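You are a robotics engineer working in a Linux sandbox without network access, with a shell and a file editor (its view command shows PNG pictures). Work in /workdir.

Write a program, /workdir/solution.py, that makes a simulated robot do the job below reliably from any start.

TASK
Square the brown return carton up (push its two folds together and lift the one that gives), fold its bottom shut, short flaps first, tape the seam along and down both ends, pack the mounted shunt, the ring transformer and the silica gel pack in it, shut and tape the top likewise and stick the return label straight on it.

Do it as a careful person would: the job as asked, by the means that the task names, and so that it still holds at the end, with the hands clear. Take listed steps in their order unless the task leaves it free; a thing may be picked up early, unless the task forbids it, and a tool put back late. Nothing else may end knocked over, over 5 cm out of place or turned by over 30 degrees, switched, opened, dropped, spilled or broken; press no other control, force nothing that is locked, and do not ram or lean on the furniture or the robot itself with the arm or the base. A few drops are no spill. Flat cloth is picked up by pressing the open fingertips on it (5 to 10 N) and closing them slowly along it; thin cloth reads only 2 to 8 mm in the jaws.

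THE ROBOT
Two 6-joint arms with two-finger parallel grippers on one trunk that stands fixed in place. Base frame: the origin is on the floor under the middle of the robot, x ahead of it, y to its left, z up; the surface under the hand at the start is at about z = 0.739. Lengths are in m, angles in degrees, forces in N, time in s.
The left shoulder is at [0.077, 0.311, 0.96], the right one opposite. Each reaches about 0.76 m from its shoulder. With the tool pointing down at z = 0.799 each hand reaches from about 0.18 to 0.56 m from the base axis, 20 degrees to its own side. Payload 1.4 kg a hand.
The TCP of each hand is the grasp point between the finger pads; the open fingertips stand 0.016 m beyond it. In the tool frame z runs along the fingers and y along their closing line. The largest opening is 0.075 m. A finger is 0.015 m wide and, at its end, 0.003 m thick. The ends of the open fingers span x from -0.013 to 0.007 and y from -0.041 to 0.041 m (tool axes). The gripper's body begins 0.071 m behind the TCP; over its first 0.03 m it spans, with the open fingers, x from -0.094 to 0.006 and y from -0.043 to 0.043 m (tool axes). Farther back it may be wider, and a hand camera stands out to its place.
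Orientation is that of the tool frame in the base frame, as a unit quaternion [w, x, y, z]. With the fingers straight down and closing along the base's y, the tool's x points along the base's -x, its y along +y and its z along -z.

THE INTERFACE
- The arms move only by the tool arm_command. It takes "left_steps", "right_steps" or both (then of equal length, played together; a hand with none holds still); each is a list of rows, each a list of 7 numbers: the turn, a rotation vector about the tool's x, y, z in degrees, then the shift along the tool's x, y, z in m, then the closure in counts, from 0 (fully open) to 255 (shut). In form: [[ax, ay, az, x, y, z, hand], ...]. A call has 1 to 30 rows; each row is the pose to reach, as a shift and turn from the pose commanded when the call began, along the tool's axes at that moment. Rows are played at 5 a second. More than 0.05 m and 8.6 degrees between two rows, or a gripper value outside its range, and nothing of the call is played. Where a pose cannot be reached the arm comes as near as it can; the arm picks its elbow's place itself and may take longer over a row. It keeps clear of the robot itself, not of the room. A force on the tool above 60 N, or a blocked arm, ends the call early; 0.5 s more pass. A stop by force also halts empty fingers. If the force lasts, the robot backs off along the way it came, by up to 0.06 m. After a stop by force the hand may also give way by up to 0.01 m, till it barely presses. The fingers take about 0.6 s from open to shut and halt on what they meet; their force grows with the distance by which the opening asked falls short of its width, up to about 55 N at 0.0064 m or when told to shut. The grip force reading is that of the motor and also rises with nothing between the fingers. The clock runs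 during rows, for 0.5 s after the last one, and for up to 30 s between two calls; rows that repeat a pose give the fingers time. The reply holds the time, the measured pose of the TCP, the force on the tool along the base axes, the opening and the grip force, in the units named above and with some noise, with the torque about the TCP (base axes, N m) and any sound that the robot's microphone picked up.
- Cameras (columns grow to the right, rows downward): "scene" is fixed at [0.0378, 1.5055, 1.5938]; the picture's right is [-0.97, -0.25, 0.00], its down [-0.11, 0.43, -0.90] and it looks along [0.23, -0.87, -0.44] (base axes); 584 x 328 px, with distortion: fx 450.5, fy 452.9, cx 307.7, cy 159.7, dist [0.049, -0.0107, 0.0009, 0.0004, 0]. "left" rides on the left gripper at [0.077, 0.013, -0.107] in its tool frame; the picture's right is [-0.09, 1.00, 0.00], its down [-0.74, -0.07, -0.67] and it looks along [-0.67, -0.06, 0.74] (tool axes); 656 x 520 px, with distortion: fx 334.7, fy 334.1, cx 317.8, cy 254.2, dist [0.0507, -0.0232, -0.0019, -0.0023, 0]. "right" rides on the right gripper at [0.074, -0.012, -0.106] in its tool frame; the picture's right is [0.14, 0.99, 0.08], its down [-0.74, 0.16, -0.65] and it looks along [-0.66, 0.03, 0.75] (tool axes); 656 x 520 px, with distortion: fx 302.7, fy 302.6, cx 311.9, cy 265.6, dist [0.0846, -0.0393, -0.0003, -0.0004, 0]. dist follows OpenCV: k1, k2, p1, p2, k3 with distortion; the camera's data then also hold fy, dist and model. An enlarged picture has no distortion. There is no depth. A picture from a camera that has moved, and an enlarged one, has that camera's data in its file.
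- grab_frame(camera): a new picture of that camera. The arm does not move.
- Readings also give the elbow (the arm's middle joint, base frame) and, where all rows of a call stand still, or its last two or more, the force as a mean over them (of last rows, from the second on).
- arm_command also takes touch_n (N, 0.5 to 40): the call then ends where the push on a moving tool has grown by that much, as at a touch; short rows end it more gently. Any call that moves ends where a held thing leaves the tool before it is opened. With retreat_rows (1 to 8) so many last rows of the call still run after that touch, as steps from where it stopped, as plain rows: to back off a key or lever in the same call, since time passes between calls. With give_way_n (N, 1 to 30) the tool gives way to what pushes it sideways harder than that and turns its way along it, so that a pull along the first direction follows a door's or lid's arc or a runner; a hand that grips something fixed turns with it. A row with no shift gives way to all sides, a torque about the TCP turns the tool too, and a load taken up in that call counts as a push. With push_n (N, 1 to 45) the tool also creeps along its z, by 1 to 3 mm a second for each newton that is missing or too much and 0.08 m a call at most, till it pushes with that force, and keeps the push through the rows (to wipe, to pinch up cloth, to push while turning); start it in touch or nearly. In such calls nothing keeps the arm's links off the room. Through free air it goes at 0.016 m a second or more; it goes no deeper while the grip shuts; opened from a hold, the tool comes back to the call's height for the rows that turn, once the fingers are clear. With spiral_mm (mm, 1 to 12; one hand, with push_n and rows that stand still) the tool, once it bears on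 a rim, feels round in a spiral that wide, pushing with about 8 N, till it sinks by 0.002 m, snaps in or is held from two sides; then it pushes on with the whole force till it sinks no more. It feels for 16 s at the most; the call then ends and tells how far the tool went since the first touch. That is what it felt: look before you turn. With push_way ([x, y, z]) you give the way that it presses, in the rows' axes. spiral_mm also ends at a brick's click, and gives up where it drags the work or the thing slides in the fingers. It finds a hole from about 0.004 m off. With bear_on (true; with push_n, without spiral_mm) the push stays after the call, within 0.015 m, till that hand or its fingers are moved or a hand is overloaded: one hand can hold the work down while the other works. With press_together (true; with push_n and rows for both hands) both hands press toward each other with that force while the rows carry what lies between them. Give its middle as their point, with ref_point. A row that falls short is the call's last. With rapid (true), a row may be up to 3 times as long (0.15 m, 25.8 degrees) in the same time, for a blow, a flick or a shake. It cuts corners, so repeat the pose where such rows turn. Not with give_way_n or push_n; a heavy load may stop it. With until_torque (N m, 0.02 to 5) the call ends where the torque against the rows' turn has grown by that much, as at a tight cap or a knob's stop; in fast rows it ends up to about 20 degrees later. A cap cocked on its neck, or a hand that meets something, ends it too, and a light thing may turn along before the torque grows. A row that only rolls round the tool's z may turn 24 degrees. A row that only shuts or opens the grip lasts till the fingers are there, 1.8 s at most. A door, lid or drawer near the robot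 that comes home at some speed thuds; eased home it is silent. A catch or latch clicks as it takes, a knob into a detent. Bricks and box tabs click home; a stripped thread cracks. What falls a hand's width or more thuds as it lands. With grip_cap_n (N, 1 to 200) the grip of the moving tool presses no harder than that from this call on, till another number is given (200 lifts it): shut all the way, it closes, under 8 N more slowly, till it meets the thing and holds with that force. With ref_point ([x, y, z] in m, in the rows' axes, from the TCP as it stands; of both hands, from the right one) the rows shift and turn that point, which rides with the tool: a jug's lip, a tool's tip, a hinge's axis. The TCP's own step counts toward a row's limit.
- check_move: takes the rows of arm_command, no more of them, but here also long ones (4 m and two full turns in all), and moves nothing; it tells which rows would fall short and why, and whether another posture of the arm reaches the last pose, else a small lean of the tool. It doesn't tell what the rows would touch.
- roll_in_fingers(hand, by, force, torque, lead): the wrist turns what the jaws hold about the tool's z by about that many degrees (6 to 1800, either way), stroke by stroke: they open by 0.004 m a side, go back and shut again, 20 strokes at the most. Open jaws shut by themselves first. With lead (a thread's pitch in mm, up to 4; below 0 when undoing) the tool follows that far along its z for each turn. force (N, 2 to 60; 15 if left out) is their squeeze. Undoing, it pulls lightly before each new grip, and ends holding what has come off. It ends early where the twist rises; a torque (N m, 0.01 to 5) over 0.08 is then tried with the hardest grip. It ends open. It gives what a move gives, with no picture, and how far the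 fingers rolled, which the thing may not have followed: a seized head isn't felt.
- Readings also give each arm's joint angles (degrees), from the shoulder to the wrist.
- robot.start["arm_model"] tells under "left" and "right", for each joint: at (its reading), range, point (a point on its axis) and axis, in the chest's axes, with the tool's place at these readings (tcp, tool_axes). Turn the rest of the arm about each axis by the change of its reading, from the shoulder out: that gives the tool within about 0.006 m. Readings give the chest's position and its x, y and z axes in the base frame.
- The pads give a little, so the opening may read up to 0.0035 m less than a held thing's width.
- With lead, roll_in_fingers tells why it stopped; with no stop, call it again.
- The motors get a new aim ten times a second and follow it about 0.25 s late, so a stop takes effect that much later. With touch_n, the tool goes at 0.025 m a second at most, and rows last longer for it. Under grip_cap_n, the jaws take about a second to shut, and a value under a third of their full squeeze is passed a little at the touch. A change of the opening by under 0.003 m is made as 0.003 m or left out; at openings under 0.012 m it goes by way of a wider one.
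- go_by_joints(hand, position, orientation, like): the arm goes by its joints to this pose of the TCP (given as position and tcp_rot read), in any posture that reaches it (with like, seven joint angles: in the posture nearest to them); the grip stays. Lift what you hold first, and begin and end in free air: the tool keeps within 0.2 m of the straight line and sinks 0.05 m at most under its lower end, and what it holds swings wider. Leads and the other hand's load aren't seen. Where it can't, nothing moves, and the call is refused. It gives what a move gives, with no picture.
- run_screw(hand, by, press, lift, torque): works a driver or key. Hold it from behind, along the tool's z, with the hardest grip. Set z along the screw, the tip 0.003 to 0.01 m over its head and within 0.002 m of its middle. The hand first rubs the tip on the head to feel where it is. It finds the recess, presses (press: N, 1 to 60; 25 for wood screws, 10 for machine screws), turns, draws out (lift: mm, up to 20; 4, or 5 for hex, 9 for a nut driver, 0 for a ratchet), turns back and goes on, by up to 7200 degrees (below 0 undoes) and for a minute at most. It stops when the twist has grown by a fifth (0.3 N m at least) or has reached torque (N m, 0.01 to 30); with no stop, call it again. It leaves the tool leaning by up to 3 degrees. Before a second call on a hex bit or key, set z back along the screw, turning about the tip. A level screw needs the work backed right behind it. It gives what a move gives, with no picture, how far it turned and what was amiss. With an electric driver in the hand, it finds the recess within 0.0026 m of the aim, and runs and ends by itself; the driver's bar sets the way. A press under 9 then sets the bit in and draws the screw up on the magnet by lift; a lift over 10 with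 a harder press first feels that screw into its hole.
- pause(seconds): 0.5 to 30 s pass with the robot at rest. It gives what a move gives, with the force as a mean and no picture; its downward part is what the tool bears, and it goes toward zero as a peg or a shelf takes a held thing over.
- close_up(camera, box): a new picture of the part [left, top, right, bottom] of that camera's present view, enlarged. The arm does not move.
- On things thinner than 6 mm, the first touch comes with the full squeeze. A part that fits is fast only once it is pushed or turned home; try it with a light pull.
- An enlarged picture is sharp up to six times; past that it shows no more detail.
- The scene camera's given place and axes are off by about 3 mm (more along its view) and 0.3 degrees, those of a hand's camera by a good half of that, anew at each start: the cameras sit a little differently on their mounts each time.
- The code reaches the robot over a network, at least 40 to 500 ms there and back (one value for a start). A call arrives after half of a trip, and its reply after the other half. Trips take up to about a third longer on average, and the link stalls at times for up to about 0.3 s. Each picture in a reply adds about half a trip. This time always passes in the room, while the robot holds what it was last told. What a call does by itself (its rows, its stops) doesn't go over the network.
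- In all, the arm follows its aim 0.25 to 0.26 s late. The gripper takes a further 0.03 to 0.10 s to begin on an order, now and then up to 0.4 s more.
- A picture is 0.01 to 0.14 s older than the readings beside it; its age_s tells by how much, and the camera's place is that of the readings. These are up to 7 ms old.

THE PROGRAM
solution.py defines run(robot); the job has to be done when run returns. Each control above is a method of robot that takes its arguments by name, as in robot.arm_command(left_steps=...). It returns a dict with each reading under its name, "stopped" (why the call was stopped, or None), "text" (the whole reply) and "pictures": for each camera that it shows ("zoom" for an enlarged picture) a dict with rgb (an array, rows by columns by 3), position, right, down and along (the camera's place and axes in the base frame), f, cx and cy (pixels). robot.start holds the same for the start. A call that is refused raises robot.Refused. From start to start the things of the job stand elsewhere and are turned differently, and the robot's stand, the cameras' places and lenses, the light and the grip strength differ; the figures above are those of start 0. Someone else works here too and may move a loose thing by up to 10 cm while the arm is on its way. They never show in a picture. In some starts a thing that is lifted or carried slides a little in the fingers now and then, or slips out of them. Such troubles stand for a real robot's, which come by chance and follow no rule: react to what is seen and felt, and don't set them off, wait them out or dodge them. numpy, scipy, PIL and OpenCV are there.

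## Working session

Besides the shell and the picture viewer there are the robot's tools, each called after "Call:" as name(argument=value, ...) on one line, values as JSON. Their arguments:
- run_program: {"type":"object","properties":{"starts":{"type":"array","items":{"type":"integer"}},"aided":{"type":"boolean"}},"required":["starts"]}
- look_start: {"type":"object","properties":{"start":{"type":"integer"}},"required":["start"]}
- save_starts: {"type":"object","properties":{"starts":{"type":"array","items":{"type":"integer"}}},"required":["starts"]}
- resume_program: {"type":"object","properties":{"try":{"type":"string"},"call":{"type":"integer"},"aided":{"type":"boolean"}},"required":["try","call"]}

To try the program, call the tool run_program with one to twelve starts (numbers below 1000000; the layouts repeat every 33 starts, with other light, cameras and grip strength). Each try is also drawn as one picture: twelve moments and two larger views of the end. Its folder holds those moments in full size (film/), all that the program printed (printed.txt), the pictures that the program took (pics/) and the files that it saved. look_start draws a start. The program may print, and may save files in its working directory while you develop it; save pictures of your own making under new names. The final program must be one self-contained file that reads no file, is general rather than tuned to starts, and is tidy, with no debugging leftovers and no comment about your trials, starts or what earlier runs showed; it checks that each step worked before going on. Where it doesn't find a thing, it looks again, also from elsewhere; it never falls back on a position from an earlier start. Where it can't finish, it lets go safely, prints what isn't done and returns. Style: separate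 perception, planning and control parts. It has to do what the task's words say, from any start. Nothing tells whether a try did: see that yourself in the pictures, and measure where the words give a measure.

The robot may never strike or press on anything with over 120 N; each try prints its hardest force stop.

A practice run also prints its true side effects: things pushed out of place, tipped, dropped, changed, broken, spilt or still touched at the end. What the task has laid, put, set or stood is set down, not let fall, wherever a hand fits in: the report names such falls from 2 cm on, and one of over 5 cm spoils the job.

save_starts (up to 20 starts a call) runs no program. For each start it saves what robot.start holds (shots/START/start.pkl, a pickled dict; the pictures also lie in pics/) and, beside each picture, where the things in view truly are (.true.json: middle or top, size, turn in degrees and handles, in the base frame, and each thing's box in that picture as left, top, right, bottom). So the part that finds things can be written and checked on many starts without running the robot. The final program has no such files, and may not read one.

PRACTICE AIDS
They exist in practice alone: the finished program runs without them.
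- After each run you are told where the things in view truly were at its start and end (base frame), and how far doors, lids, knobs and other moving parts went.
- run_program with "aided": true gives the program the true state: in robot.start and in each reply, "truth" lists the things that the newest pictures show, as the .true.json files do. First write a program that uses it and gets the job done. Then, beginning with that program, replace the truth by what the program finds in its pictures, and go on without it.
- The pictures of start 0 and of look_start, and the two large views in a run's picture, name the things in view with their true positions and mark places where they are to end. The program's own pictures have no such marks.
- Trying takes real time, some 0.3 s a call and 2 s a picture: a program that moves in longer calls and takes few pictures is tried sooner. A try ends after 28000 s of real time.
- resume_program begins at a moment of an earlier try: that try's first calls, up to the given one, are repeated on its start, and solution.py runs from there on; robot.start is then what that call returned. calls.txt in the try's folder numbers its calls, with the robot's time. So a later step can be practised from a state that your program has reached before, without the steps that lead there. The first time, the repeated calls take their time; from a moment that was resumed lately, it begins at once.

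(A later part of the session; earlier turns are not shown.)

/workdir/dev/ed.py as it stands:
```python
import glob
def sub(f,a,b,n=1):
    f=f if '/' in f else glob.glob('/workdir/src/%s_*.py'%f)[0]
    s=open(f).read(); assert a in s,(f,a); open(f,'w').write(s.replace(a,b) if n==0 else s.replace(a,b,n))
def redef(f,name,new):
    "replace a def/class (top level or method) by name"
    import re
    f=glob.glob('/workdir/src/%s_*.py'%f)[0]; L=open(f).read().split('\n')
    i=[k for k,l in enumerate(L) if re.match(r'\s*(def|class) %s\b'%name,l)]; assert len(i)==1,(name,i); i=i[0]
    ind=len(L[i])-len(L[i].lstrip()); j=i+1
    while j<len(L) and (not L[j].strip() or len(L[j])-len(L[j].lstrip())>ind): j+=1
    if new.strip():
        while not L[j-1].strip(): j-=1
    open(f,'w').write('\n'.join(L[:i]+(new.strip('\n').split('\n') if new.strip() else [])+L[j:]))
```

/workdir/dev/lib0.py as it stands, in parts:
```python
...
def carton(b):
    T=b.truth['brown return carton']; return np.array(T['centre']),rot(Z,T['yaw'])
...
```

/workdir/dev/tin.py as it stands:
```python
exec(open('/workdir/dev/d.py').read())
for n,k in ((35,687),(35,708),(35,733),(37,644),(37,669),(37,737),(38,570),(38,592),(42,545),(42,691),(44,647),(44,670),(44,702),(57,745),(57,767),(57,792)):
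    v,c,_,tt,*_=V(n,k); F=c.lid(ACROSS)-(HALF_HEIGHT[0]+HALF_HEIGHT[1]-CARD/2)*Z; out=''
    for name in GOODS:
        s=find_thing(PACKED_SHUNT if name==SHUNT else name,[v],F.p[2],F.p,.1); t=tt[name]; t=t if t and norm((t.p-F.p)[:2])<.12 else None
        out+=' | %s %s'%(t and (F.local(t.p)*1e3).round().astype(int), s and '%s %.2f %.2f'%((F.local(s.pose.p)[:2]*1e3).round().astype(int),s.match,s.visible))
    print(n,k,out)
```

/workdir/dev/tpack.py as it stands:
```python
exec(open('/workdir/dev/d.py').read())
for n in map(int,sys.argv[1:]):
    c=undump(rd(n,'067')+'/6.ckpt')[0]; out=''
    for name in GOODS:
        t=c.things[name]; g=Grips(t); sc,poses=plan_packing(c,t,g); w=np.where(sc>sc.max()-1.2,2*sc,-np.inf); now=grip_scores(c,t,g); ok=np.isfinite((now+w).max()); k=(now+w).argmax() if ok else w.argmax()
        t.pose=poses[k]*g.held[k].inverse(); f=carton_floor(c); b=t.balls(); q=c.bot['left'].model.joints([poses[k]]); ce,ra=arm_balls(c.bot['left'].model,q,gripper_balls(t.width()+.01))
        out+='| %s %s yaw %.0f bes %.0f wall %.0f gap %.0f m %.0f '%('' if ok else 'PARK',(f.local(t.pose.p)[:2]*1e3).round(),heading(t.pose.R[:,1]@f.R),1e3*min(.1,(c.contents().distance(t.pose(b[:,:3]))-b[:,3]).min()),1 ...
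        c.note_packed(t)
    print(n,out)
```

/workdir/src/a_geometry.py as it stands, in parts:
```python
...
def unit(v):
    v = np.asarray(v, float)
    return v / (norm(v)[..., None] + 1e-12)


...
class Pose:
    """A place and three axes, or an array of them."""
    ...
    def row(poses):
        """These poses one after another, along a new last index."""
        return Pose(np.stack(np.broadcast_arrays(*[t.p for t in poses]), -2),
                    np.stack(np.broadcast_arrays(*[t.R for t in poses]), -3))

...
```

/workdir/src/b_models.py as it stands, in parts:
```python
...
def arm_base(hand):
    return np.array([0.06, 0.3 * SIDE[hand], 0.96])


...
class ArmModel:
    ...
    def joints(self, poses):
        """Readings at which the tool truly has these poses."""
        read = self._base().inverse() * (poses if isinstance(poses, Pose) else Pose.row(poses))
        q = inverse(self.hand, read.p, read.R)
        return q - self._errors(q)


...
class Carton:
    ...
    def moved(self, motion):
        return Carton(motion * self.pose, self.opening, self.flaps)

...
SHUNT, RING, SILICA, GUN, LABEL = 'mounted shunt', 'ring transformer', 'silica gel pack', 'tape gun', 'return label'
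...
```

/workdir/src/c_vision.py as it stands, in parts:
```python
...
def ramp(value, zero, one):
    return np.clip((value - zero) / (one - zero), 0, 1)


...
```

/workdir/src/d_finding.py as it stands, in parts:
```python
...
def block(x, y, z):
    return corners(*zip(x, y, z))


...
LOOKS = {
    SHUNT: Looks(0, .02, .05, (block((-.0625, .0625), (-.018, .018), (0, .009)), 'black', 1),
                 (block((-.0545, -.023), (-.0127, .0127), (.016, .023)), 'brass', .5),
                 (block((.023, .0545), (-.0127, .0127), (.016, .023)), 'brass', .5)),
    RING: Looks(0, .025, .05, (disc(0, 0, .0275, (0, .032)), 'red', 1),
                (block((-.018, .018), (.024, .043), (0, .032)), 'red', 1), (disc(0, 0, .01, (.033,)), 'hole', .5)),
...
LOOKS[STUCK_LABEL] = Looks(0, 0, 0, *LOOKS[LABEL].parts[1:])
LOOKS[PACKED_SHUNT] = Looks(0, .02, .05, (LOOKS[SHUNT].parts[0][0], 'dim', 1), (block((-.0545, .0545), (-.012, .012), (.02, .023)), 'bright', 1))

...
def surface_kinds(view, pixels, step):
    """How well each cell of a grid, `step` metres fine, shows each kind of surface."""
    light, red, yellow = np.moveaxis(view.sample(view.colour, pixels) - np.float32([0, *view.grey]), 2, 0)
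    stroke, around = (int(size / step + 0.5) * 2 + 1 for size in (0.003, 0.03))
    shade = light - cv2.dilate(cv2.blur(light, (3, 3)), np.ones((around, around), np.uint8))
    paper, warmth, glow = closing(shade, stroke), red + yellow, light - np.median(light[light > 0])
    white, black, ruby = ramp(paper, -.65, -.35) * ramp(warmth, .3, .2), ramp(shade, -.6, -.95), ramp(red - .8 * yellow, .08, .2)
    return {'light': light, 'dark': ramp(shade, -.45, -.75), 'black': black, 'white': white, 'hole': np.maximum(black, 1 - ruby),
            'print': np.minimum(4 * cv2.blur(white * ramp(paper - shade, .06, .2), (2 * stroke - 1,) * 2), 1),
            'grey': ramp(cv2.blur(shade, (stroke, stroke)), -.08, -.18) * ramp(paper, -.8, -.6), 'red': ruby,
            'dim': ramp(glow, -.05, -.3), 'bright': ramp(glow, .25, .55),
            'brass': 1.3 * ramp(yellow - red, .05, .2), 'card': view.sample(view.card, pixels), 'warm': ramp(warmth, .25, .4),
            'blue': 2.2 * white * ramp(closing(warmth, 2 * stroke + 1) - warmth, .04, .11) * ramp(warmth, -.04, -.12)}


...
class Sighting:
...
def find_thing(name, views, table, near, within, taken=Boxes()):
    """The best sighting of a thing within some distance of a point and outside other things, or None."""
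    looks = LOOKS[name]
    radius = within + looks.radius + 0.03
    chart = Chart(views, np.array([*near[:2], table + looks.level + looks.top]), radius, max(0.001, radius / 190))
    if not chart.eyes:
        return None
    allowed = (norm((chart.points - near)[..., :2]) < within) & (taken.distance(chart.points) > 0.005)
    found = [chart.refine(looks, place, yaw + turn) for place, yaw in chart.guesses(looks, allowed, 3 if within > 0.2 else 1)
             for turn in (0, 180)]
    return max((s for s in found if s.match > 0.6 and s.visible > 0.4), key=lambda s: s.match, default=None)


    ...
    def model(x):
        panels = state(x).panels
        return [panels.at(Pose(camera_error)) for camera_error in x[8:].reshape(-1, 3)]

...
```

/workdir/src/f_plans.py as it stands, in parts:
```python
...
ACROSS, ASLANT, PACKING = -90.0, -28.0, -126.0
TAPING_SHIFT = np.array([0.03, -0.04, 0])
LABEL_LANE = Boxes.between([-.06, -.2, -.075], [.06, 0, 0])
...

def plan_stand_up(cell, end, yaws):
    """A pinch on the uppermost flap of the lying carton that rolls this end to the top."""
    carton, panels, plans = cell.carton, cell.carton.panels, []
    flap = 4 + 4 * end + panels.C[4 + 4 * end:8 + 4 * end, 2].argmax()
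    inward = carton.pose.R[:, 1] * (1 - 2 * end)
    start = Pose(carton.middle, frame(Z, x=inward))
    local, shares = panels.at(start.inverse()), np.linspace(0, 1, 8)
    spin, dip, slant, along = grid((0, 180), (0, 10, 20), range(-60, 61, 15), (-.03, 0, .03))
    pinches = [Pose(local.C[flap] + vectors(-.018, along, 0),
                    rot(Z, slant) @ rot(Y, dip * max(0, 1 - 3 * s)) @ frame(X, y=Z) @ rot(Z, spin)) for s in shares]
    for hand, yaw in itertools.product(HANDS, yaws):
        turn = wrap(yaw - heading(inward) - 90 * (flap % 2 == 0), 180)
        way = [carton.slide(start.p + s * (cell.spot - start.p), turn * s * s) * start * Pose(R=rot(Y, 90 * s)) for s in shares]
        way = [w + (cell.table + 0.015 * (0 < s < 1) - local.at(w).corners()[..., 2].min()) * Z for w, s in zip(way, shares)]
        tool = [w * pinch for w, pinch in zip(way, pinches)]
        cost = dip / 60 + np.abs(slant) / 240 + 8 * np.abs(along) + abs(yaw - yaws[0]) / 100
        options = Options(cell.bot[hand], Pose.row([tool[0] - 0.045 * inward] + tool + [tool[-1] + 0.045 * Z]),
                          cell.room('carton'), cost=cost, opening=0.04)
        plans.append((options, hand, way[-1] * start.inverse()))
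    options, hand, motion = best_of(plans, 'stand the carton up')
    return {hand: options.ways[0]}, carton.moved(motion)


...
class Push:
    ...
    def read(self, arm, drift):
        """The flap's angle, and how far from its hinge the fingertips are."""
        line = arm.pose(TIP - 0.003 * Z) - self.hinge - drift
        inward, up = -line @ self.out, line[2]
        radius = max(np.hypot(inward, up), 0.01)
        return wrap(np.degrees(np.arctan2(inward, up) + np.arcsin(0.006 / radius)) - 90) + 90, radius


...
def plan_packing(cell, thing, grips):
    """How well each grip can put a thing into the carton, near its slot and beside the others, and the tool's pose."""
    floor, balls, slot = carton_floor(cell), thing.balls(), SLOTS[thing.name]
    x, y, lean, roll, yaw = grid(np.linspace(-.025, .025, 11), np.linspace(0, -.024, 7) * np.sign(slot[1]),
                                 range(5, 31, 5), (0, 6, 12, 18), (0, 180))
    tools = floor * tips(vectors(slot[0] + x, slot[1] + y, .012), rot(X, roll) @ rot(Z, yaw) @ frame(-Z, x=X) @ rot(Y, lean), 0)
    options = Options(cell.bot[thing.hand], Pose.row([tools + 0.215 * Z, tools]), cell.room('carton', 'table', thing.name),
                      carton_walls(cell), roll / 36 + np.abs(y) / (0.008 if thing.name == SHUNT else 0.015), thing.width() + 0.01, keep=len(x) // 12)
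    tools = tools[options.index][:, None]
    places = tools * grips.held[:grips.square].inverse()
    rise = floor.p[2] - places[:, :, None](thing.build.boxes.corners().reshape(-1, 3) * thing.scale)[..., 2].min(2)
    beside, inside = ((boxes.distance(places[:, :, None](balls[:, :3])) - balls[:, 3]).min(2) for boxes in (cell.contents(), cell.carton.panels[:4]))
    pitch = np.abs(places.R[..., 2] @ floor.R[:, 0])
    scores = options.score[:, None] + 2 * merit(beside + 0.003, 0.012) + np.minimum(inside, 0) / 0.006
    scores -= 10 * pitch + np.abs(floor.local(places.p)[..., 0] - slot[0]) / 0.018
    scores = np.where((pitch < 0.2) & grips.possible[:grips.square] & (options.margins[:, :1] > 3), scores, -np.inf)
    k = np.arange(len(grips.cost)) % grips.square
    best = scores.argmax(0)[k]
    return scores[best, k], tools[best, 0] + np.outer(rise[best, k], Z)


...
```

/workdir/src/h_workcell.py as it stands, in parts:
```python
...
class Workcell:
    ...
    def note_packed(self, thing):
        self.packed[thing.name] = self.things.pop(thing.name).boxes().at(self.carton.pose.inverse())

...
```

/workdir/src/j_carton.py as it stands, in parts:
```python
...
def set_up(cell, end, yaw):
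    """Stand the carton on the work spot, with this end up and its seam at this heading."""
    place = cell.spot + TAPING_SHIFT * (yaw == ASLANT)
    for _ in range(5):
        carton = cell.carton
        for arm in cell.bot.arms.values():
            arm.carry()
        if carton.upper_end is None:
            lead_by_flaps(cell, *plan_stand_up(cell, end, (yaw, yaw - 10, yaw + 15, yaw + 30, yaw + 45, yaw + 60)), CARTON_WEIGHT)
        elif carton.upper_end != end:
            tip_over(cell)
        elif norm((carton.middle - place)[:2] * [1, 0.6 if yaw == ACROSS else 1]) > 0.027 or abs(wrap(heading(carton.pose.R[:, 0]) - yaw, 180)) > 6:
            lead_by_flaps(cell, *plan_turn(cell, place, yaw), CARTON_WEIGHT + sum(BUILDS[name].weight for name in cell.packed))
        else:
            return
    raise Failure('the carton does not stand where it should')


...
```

```bash
cd /workdir; python3 - <<'E'
exec(open('dev/ed.py').read())
sub('d',"(LOOKS[SHUNT].parts[0][0], 'dim', 1)","(LOOKS[SHUNT].parts[0][0], 'black', .3)")
sub('d',"""            'dim': ramp(glow, -.05, -.3), 'bright': ramp(glow, .25, .55),
""","")
sub('d',"ramp(warmth, -.04, -.12)}","ramp(warmth, -.04, -.12),\n            'bright': ramp(glow, .35, .65)}")
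sub('d',"3 if within > 0.2 else 1","3 if within > 0.05 else 1")
sub('/workdir/dev/tpack.py',"        c.note_packed(t)","        out+=str(c.bot['left'].model.joints([poses[k]+.215*Z])[0].round()); c.note_packed(t)")
E
python3 dev/tin.py | sed 's/  */ /g';  python3 dev/tpack.py 35 38
```

```text
35 687 | [-18 44 10] [-17 44] 0.67 1.00 | None None | None None
35 708 | [-16 47 10] None | [62 -8 10] [ 63 -10] 0.69 1.00 | None None
35 733 | [-20 44 10] [-18 44] 0.84 1.00 | [ 59 -11 10] [ 59 -12] 0.78 1.00 | [-23 -12 5] [-24 -13] 0.95 1.00
37 644 | [-27 50 8] None | None None | None None
37 669 | [-18 54 8] None | [62 3 10] [63 2] 0.77 0.83 | None None
37 737 | [-20 53 8] [-22 53] 0.70 1.00 | [60 1 10] None | [-17 -11 6] [-16 -8] 0.96 1.00
38 570 | [-11 22 8] [-8 22] 0.86 1.00 | None None | None None
38 592 | [-16 23 8] [-17 24] 0.84 1.00 | [56 -6 22] [57 -5] 0.88 1.00 | None None
42 545 | [-25 48 6] [-23 48] 0.78 1.00 | None None | None None
42 691 | [-21 49 6] [-18 48] 0.79 1.00 | None None | [-20 -4 6] [-17 -2] 0.96 1.00
44 647 | [-40 50 7] None | None None | None None
44 670 | [-35 52 7] [-36 53] 0.75 1.00 | [66 -1 11] [65 2] 0.82 1.00 | None None
44 702 | [-35 48 7] [-32 50] 0.70 1.00 | [66 -5 11] [68 -3] 0.80 0.92 | [-19 -10 6] [-15 -9] 0.96 1.00
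57 745 | [-28 47 4] [-22 45] 0.69 0.97 | None None | None None
57 767 | [-26 48 4] [-28 46] 0.82 1.00 | [64 2 7] [60 2] 0.83 1.00 | None None
57 792 | [-25 47 4] [-20 45] 0.74 0.95 | [66 3 7] [67 1] 0.82 1.00 | [-18 -5 4] [-15 -3] 0.96 1.00
35 |  [-30.  40.] yaw 90 bes 100 wall 17 gap 2 m 36 [ 45.  45.  43.  75. 106. -82.]|  [70.  6.] yaw -39 bes 11 wall -3 gap 6 m 35 [31. 41. 54. 75. 58. 83.]|  [-20.  -6.] yaw 90 bes -4 wall 37 gap -5 m 38 [ 46.  39.  53.  79. 111. -80.]
38 |  [-30.  28.] yaw 90 bes 100 wall 11 gap 5 m 37 [ 44.  50.  34.  77. 105. -81.]|  [70.  6.] yaw 39 bes 5 wall -2 gap 7 m 34 [30. 51. 37. 81. 57. 84.]| PARK [-20. -18.] yaw 90 bes -4 wall 27 gap -15 m 41 [ 47.  44.  47.  79. 115. -77.]
```

```bash
cd /workdir; python3 - <<'E'
exec(open('dev/ed.py').read())
sub('d',"(LOOKS[SHUNT].parts[0][0], 'black', .3), (block((-.0545, .0545), (-.012, .012), (.02, .023)), 'bright', 1))",
"LOOKS[SHUNT].parts[0], (block((-.023, .023), (-.011, .011), (.018, .02)), 'warm', .1),\n                            *((points, 'bright', 3) for points, _, _ in LOOKS[SHUNT].parts[1:]))")
sub('f','TAPING_SHIFT = np.array([0.03, -0.04, 0])','SHIFTS = {ACROSS: np.zeros(3), ASLANT: np.array([0.03, -0.04, 0]), PACKING: np.array([-0.005, 0.03, 0])}')
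sub('f','TAPING_SHIFT','SHIFTS[ASLANT]')
sub('j','TAPING_SHIFT * (yaw == ASLANT)','SHIFTS[yaw]')
sub('f','def plan_stand_up(cell, end, yaws):','def plan_stand_up(cell, end, place, yaws):')
sub('f','s * (cell.spot - start.p)','s * (place - start.p)')
sub('j','plan_stand_up(cell, end, (','plan_stand_up(cell, end, place, (')
sub('f','Pose.row([tools + 0.215 * Z, tools])','Pose.row([tools + 0.215 * Z + 0.015 * unit(arm_base(thing.hand) - floor.p) * [1, 1, 0], tools])')
sub('/workdir/dev/tpack.py',"; out=''","; out=''; c.carton=c.carton.moved(Pose(SHIFTS[PACKING]))")
E
python3 dev/tin.py | sed 's/  */ /g'| cut -d'|' -f1,2;  python3 dev/tpack.py 35 37 38 42 44 57
```

```text
35 687 | [-18 44 10] [-17 45] 0.73 1.00 
35 708 | [-16 47 10] None 
35 733 | [-20 44 10] [-18 45] 0.85 1.00 
37 644 | [-27 50 8] [-27 52] 0.70 0.70 
37 669 | [-18 54 8] None 
37 737 | [-20 53 8] [-24 54] 0.71 1.00 
38 570 | [-11 22 8] None 
38 592 | [-16 23 8] [-17 24] 0.64 1.00 
42 545 | [-25 48 6] [-24 48] 0.75 1.00 
42 691 | [-21 49 6] [-18 48] 0.76 1.00 
44 647 | [-40 50 7] [-37 52] 0.72 1.00 
44 670 | [-35 52 7] [-36 54] 0.78 1.00 
44 702 | [-35 48 7] [-32 50] 0.77 1.00 
57 745 | [-28 47 4] [-21 47] 0.77 0.95 
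57 767 | [-26 48 4] [-28 46] 0.84 1.00 
57 792 | [-25 47 4] [-17 46] 0.79 0.96 
35 |  [-30.  36.] yaw 90 bes 100 wall 17 gap 5 m 34 [ 43.  35.  60.  68. 106. -84.]|  [70.  6.] yaw -39 bes 10 wall -3 gap 6 m 38 [28. 36. 63. 73. 57. 79.]|  [-20. -11.] yaw 90 bes -3 wall 34 gap -3 m 35 [ 44.  37.  57.  82. 109. -83.]
37 |  [-30.  40.] yaw 90 bes 100 wall 16 gap 2 m 42 [ 45.  35.  60.  67. 106. -76.]|  [70. -3.] yaw -40 bes 14 wall -1 gap 5 m 30 [30. 37. 59. 79. 58. 88.]| PARK [-15.  -7.] yaw 90 bes -4 wall 37 gap 1 m 42 [ 46.  36.  54.  83. 100. -75.]
38 |  [-15.  40.] yaw 90 bes 100 wall 20 gap 5 m 35 [ 42.  44.  45.  72. 100. -83.]|  [70. -3.] yaw 40 bes -2 wall -2 gap 5 m 37 [28. 49. 40. 87. 58. 81.]| PARK [-10.  -7.] yaw 90 bes -3 wall 39 gap 2 m 35 [ 42.  46.  39.  88. 104. -83.]
42 |  [-30.  40.] yaw -90 bes 100 wall 18 gap 2 m 36 [ 45.  38.  56.  71. 109. -82.]| PARK [70.  6.] yaw -39 bes 13 wall -0 gap 7 m 36 [29. 36. 61. 75. 61. 82.]| PARK [-15.  -7.] yaw 90 bes -3 wall 38 gap 1 m 37 [ 45.  39.  49.  88. 103. -82.]
44 |  [-30.  36.] yaw 90 bes 100 wall 14 gap 5 m 35 [ 43.  35.  62.  69. 105. -84.]|  [70. -3.] yaw 40 bes 14 wall 0 gap 6 m 38 [28. 40. 57. 83. 58. 80.]| PARK [-15. -11.] yaw 90 bes -1 wall 36 gap -1 m 34 [ 42.  36.  58.  84. 104. -84.]
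57 |  [-30.  41.] yaw -90 bes 100 wall 10 gap 2 m 35 [ 44.  36.  58.  69. 106. -83.]|  [70. -3.] yaw -40 bes 11 wall 0 gap 6 m 38 [29. 39. 58. 81. 58. 80.]|  [-15.  -7.] yaw -90 bes -3 wall 39 gap 2 m 35 [ 44.  38.  52.  85.  99. -83.]
```

```bash
cd /workdir && wc -l src/*.py && cat src/k_job.py && cat dev/e1.py && cat dev/b.sh dev/build.sh dev/all.sh
```

```text
   188 src/a_geometry.py
   272 src/b_models.py
   260 src/c_vision.py
   322 src/d_finding.py
   135 src/e_planning.py
   535 src/f_plans.py
   287 src/g_control.py
   210 src/h_workcell.py
   158 src/i_handling.py
   355 src/j_carton.py
   130 src/k_job.py
  2852 total
# ======================================================================== the job


def pack(cell, name):
    if name in cell.packed:
        return
    bot, thing, hand = cell.bot, cell.things[name], BUILDS[name].hand
    set_up(cell, TOP, PACKING)
    grips = Grips(thing)
    scores, poses = plan_packing(cell, thing, grips)
    pose = poses[fetch(cell, thing, grips, np.where(scores > scores.max() - 1.2, 2 * scores, -np.inf))]
    way = plan_descent(cell, hand, pose, thing.width() + 0.01)
    cell.travel(hand, way[0])
    cell.check_carton(hand)
    check_hold(cell, thing)
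    bot.go(hand, *way[1:-1], pace=0.01)
    set_down(cell, thing, pose, way[-2::-1], 0.01)
    thing.lost = True
    cell.see_carton()
    if not any(cell.find_inside(thing) for _ in range(3)):
        raise Failure('the %s does not show in the carton' % name)
    cell.note_packed(thing)


def lay_label(cell):
    bot, label, hand = cell.bot, cell.things[LABEL], BUILDS[LABEL].hand
    bot[hand].carry()
    cell.see(label)
    plan = LabelPlan(cell, label)
    before, at, above = plan.peeling()
    bot.grip(hand, closure(plan.OPENING))
    cell.travel(hand, before)
    bot.settle(hand)
    bot.settle(hand, at)
    bot.grip(hand, SHUT)
    bot.go(hand, above, pace=0.006)
    cell.rest(OTHER[hand])
    way = plan.laying()
    bot[hand].carry(plan.balls())
    cell.travel(hand, way[0])
    bot[hand].carry()
    bot.settle(hand)
    bot.go(hand, *way[1:], pace=0.006)
    parting = [Step(plan.parting(*stage), grip=closure(stage[3])) for stage in plan.PARTING]
    bot.go(hand, *parting[:-1], pace=0.006, hold=3)
    bot.go(hand, parting[-1], pace=0.006)
    cell.see_carton()


def find_label(cell):
    """Where the label lies on the carton, or None."""
    top = seam_of(cell.carton).p
    for hand in HANDS * 2:
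        sighting = find_thing(STUCK_LABEL, [cell.watch(hand, top, 0.32)], top[2], top, 0.1)
        if sighting and sighting.visible > 0.85:
            return sighting.pose
    return None


def press_label(cell, place, force=4.0):
    for arm in cell.bot.arms.values():
        arm.carry(point=TIP)
    hand, dabs = plan_dabs(cell, place, force)
    approach(cell, hand, dabs[0], 0)
    for dab in dabs[1:-1]:
        cell.bot.go(hand, dab + 0.012 * Z, dab, Step(dab, force=-force * Z), Step(dab, force=0 * Z), dab + 0.012 * Z, pace=0.008)
    cell.bot.go(hand, dabs[-1])
    cell.see_carton()


def stick_label(cell):
    place = find_label(cell)
    if place is None:
        lay_label(cell)
        place = find_label(cell)
    if place is None:
        raise Failure('the label is not on the carton')
    press_label(cell, place)


def put_gun_back(cell, force=6.0):
    """Lay the gun where it was found, after sliding the carton out of the way if need be."""
    gun, carton = cell.things[GUN], cell.carton
    if norm(gun.pose.p - gun.home.p) > 0.02 or gun.pose.angle_to(gun.home) > 15:
        lack = 0.1 - carton.panels.distance(gun.home(gun.balls()[:, :3])).min()
        if lack > 0.02:
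            way = plan_slide(cell, 'left', 'carton', seam_of(carton).p[None] + 0.003 * Z, np.outer([lack + 0.02], Y), [0], force)
            cell.expect(carton.moved(Pose(slide_with(cell, 'left', way, force))))
        grips = Grips(gun)
        wanted, places = plan_return(cell, gun, grips)
        put(cell, gun, places[fetch(cell, gun, grips, wanted)])
    cell.rest(*HANDS)


STEPS = (('find the things', Workcell.survey),
         ('square the carton up', square_up),
         ('fold the short bottom flaps', fold_short_flaps, BOTTOM),
         ('fold the long bottom flaps', fold_long_flaps, BOTTOM),
         ('tape the bottom', tape_seam),
         ('turn the carton over', set_up, TOP, PACKING),
         *(('pack the ' + name, pack, name) for name in GOODS),
         ('fold the short top flaps', fold_short_flaps, TOP),
         ('fold the long top flaps', fold_long_flaps, TOP),
         ('tape the top', tape_seam),
         ('stick the label on', stick_label),
         ('put the tape gun back', put_gun_back))


def attempt(cell, name, step, *arguments):
    """Do one step. After a failure let go, look anew and try again. Tells whether it was done."""
    for k in range(5):
        try:
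            if k:
                let_go(cell)
                look_anew(cell)
            step(cell, *arguments)
            return True
        except (Failure, cell.bot.robot.Refused) as failure:
            print('Trouble while trying to %s: %s.' % (name, failure))
    return False


def run(robot):
    cell = Workcell(robot)
    for k, step in enumerate(STEPS):
        if not attempt(cell, *step):
            attempt(cell, 'let go', let_go)
            print('Not done: %s.' % ', '.join(name for name, *_ in STEPS[k:]))
            return
    print('The carton is packed, taped and labelled.')



LIMIT=3600
SNAP={'open_walls','hold_shut','up_the_wall','down_the_wall','cut','tip_over'}
def extra(cell):
    def held(tag):
        def f(r,n,*a,**k):
            for t in cell.things.values():
                if t.grip is not None and not DRY:
                    v=cell.bot.look(t.hand); P=true_thing(cell,t.name,v.n); E=cell.bot[t.hand].pose*t.grip.inverse()
                    log('HELD',tag,t.name,P and (E.local(P.p)*1e3).round())
        return f
    spy_on(globals(),'pick',held('pick')); spy_on(globals(),'hold_shut',held('hold')); spy_on(Taping,'cut',held('cut'))
    def went(r,n,b,h,*a,**k):
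        if not DRY and [f.name for f in traceback.extract_stack() if f.name!='w'][-2]=='stick_label': b.look(h); snap('labs',at=b[h].pose.p,r=.15)
    spy_on(Control,'go',went)
    spy_on(globals(),'set_down',lambda r,n,c,t,*a: any(f.name=='pack' for f in traceback.extract_stack()) and log('INSIDE',c.watch('left',carton_floor(c).p,.36).n))
#!/bin/bash
cd /workdir; dev/build.sh dev/hooks.py dev/e1.py >/dev/null && [ -n "$1" ] && OMP_NUM_THREADS=1 OPENBLAS_NUM_THREADS=1 python3 dev/dry.py "$@"; true
#!/bin/bash
cd /workdir; cat src/*.py > solution.py; for f in "$@"; do cat $f >> solution.py; done; python3 -m py_compile solution.py && echo built
#!/bin/bash
# dry run on the given layouts (default all), two at a time; prints only troubles
cd /workdir; dev/b.sh; export OMP_NUM_THREADS=1 OPENBLAS_NUM_THREADS=1
echo ${@:-$(seq 0 32)} | xargs -n1 -P2 sh -c 'python3 dev/dry.py $0 2>&1 | grep -v "^real" | sed "s/Trouble while trying to //; s/robot t //" | uniq | tr "\n" " " | cut -c1-330' | sed 's/^-- //' | sort -n > /tmp/all.txt
grep -E '^[0-9]+ DONE' /tmp/all.txt | sed 's/ DONE /:/' | tr -d '\n'; echo; grep -vE '^[0-9]+ DONE' /tmp/all.txt
```

```bash
cd /workdir && cat src/h_workcell.py
```

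```text
# ======================================================================== control: getting about and looking round

UNSEEN = (Boxes.between([.2, -1, 0], [1.2, 1, .8]) + Boxes.between([.68, -1, 0], [1.2, 1, 1.03])
          + Boxes.between([.15, -1, 0], [1.2, -.5, 2]))
REST = np.array([-17.0, -3, 95, 84, 90, -17])


class Workcell:
    """The robot, with what it knows of the things around it."""

    def __init__(self, robot):
        self.bot, self.things, self.carton, self.packed = Control(robot), {}, None, {}
        self.table, self.fixed, self.doubts = 0.74, UNSEEN, []
        self.desk = self.half_width = self.spot = self.lying_spot = None
        self.rng = np.random.default_rng(1)

    def lay_out(self, desk, half_width, leaflet):
        """Note the table, what stands beside and on it, and the spots where the carton is worked on."""
        self.desk, self.half_width = desk, half_width
        sides = Boxes.between([-.2, -2, -1], [1, -half_width - .01, 2]) + Boxes.between([.3, half_width, -1], [1, 2, 2])
        self.fixed = sides.at(desk) + LEAFLET.at(leaflet)
        edge = desk.p @ desk.R[:, 0] / desk.R[0, 0]
        self.spot, self.lying_spot = (np.array([x + max(0, edge - 0.33), 0, self.table]) for x in (0.43, 0.47))

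    def table_box(self):
        return Boxes.between([-1, -2, 0], [2, 2, self.table])

    def off_table(self):
        return (Boxes.between([-1, -2, -1], [0, 2, 1]) + Boxes.between([-1, self.half_width, -1], [1, 2, 1])).at(self.desk)

    def contents(self):
        return sum(self.packed.values(), Boxes()).at(self.carton.pose)

    def room(self, *ignore):
        parts = {name: thing.boxes() for name, thing in self.things.items() if thing.grip is None}
        parts.update(table=self.table_box(), carton=self.carton.panels if self.carton else Boxes())
        return sum((boxes for name, boxes in parts.items() if name not in ignore), self.fixed)

    def space(self, hand, alone=False):
        arm = self.bot[hand]
        return Space(arm.model, arm.tool_balls(), self.room(), None if alone else self.bot[OTHER[hand]].keep_out())

    def travel(self, hand, pose):
        goal = self.bot[hand].model.joints([pose])[0]
        if joint_margin(goal) < -6:
            raise Failure('a pose is out of the %s arm\'s reach' % hand)
        self.take_posture(hand, goal)

    def take_posture(self, hand, goal):
        """Go to these joint angles by a free way. The other arm makes room if it is idle."""
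        arm, other = self.bot[hand], self.bot[OTHER[hand]]
        arm.idle = False
        line = arm_balls(arm.model, np.linspace(arm.q, goal, 12)[2:], arm.tool_balls())
        if other.idle and ball_gaps(line, other.balls()).min() < 0.06:
            self.rest(other.hand)
        self.bot.follow(hand, self.space(hand).find_way(arm.q, goal))

    def rest(self, *hands):
        for hand in hands:
            if norm(self.bot[hand].aim - REST) > 2:
                self.take_posture(hand, REST)
            self.bot[hand].idle = True

    def outlooks(self, hand, target, distances, lowest, tilts):
        """Joint angles at which this hand's camera has a free view of a point, its lines of sight and their tilts."""
        model, other = self.bot[hand].model, self.bot[OTHER[hand]]
        limits = np.transpose([(0, 360), (lowest, 90), distances, (0, 360), tilts])
        around, up, far, spin, tilt = self.rng.uniform(*limits, (5000, 5)).T
        toward = rot(Z, around) @ rot(Y, -up)
        lines = far[:, None] * toward[..., 0]
        q = model.joints(Pose(target + lines, toward @ frame(-X, x=Y) @ rot(Z, spin) @ rot(X, -tilt)) * model.mount.inverse())
        good = np.flatnonzero(joint_margin(q) > 6)
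        good = good[self.space(hand, alone=other.idle).clearance(q[good]) > 0.04]
        if self.carton and norm((target - self.carton.middle)[:2]) > 0.15:
            good = good[self.carton.panels.distance(target + np.linspace(0.2 * lines[good], lines[good], 12)).min(0) > 0.04]
        if not len(good):
            raise Failure('the %s camera cannot get a view' % hand)
        return q[good], lines[good], tilt[good]

    def watch(self, hand, target, distance, way=Z):
        """A picture of a point, taken as nearly as is handy from this distance and direction."""
        arm = self.bot[hand]
        q, lines, tilt = self.outlooks(hand, target, (0.85 * distance, 1.3 * distance), 25, (14, 25))
        fitness = unit(lines) @ unit(way) - np.abs(norm(lines) - distance) + tilt / 150 - norm(q - arm.q) / 1500
        self.take_posture(hand, q[fitness.argmax()])
        arm.idle = True
        return self.bot.look(hand)

    def find_flat(self):
        """Look for the flat carton, from one side after the other."""
        near = np.array([0.45, 0.03, self.table])
        for hand, way in itertools.product(HANDS, (Z, Z - 0.5 * X, Z + 0.5 * Y)):
            self.rest(OTHER[hand])
            view = self.watch(hand, near, 0.47, way)
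            pose = find_flat_carton(view, self.table, near)
            if pose is not None:
                self.carton = Carton(pose)
                return
            card = view.on_plane(np.argwhere(view.card * view.free > 0.8)[::9, ::-1], self.table)
            card = card[norm(card - near) < 0.35]
            near = np.median(card, 0) if len(card) > 200 else near
        raise Failure('the carton was not found')

    def calibrate(self, count=7):
        """Find the arms' and cameras' errors from pictures of the flat carton in many postures. Gives those pictures."""
        calibration, views = self.bot.calibration, []
        calibration.sightings = []
        for hand in HANDS:
            self.rest(OTHER[hand])
            views.append(self.watch(hand, self.carton.middle, 0.47))
            self.bot.hues[hand] = views[-1].grey, views[-1].tint
            for q in varied_postures(self.outlooks(hand, self.carton.middle, (0.3, 0.4), 35, (12, 18))[0], self.bot[hand].q, count, 4):
                self.take_posture(hand, q)
                views.append(self.bot.look(hand))
                if calibration.sight(views[-1], self.carton.pose):
                    self.carton = Carton(calibration.solve(self.carton.pose))
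                if calibration.count(hand) == count:
                    break
            if calibration.count(hand) < count - 1:
                raise Failure('the pictures of the flat carton disagree')
        self.table = self.carton.pose.p[2] - CARD / 2
        for view in views:
            view.pose = calibration.camera(view.camera, view.joints)
        return views

    def survey(self):
        """Find the carton, the robot's own errors, the table and all loose things."""
        for hand in HANDS:
            self.bot.anchor(hand)
            self.bot.grip(hand, SHUT)
        self.things, self.carton, self.bot.hues, self.fixed = {}, None, {}, UNSEEN
        self.find_flat()
        views = self.calibrate()
        for hand in ('right', 'left'):
            views += [self.watch(hand, self.carton.middle * [0, 1, 1] + [x, y * SIDE[hand], 0], 0.42)
                      for x, y in ((0.58, 0.3), (0.46, 0.45))]
            self.rest(hand)
        desk, half_width = find_table(views, np.array([*self.carton.middle[:2], self.table]))
        self.lay_out(desk, half_width, find_leaflet(views, desk))
        for name in (GUN, LABEL) + GOODS:
            self.things[name] = self.search(name, views)

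    def search(self, name, views=()):
        """Find a thing on its side of the table, with more pictures from elsewhere as long as it doesn't show."""
        hand, views = BUILDS[name].hand, list(views)
        middle, taken = self.desk([0.25, 0.33 * SIDE[hand], 0]), self.room(name, 'table')
        for x, y in ((0, 0), (0.18, -0.2), (0.15, 0.12), (-0.1, 0.12), (-0.1, -0.2), (0.1, -0.1), (0, 0)):
            sighting = find_thing(name, views, self.table, middle, 0.36, taken)
            near = sighting.pose.p if sighting else middle + [x, y * SIDE[hand], 0]
            views.append(self.watch(hand, near, 0.3 if sighting else 0.38))
            sighting = find_thing(name, views[-1:], self.table, near, 0.03 if sighting else 0.25, taken)
            if sighting:
                return Thing(name, sighting.pose, sighting.scale)
        raise Failure('the %s was not found' % name)

    def see(self, thing):
        """Find a thing anew."""
        view = self.watch(thing.hand, thing.pose.p, 0.32)
        sighting = find_thing(thing.name, [view], self.table, thing.pose.p, 0.14, self.room(thing.name, 'table'))
        thing.pose, thing.lost = (sighting or self.search(thing.name)).pose, False

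    def glance(self, thing):
        """Tell from where the hand is whether a thing still lies in its place, and note that more exactly."""
        sighting = confirm_thing(thing, self.bot.look(thing.hand))
        if sighting is None or norm(sighting.pose.p - thing.pose.p) > 0.02 or sighting.pose.angle_to(thing.pose) > 15:
            return False
        thing.pose = sighting.pose
        return True

    def find_inside(self, thing):
        """Tell whether a thing shows on the floor of the open carton, and note where."""
        floor, looks = carton_floor(self), PACKED_SHUNT if thing.name == SHUNT else thing.name
        for x, y in (SLOTS[thing.name], (-0.04, 0), (0.04, 0)):
            view = self.watch(thing.hand, floor([x, y, 0.02]), 0.38, floor.R @ [-x, -y, 0.25])
            sighting = find_thing(looks, [view], floor.p[2], floor.p, 0.1)
            if sighting:
                thing.pose = sighting.pose
                return True
        return False

    def note_packed(self, thing):
        self.packed[thing.name] = self.things.pop(thing.name).boxes().at(self.carton.pose.inverse())

    def carton_view(self, hand):
        target = np.array([*self.carton.middle[:2], self.carton.panels.corners()[..., 2].max() - 0.05])
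        return self.watch(hand, target, 0.42, [-0.25, 0.65 * SIDE[hand], 0.72])

    def see_carton(self):
        """Fit the carton's state to new pictures, and give those. It may have slid, or be in one of the states in `doubts`."""
        for _ in range(3):
            views, guesses = [self.carton_view(hand) for hand in HANDS], [self.carton] + self.doubts
            carton, share = locate_carton(views, guesses)
            if share > 0.45 and norm((carton.middle - self.carton.middle)[:2]) < 0.09:
                self.carton, self.doubts = carton, []
                return views
            self.carton, *self.doubts = [carton] * int(share > 0.45) + [g.moved(g.slide(carton.middle, 0.0)) for g in guesses]
        raise Failure('the carton was not found')

    def expect(self, carton):
        """Look at the carton after work that should have left it in this state."""
        self.carton, self.doubts = carton, [self.carton] + [doubt for doubt in self.doubts if doubt is not carton]
        return self.see_carton()

    def check_carton(self, hand):
        """Make sure from where a hand is that the carton is still in its place."""
        carton, fit = fit_carton([self.bot.look(hand)], self.carton, 0.008, 2.0, 3.0)
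        if fit.count > 30 and (fit.share < 0.3 or norm(carton.middle - self.carton.middle) > 0.018):
            raise Failure('the carton has moved')
```

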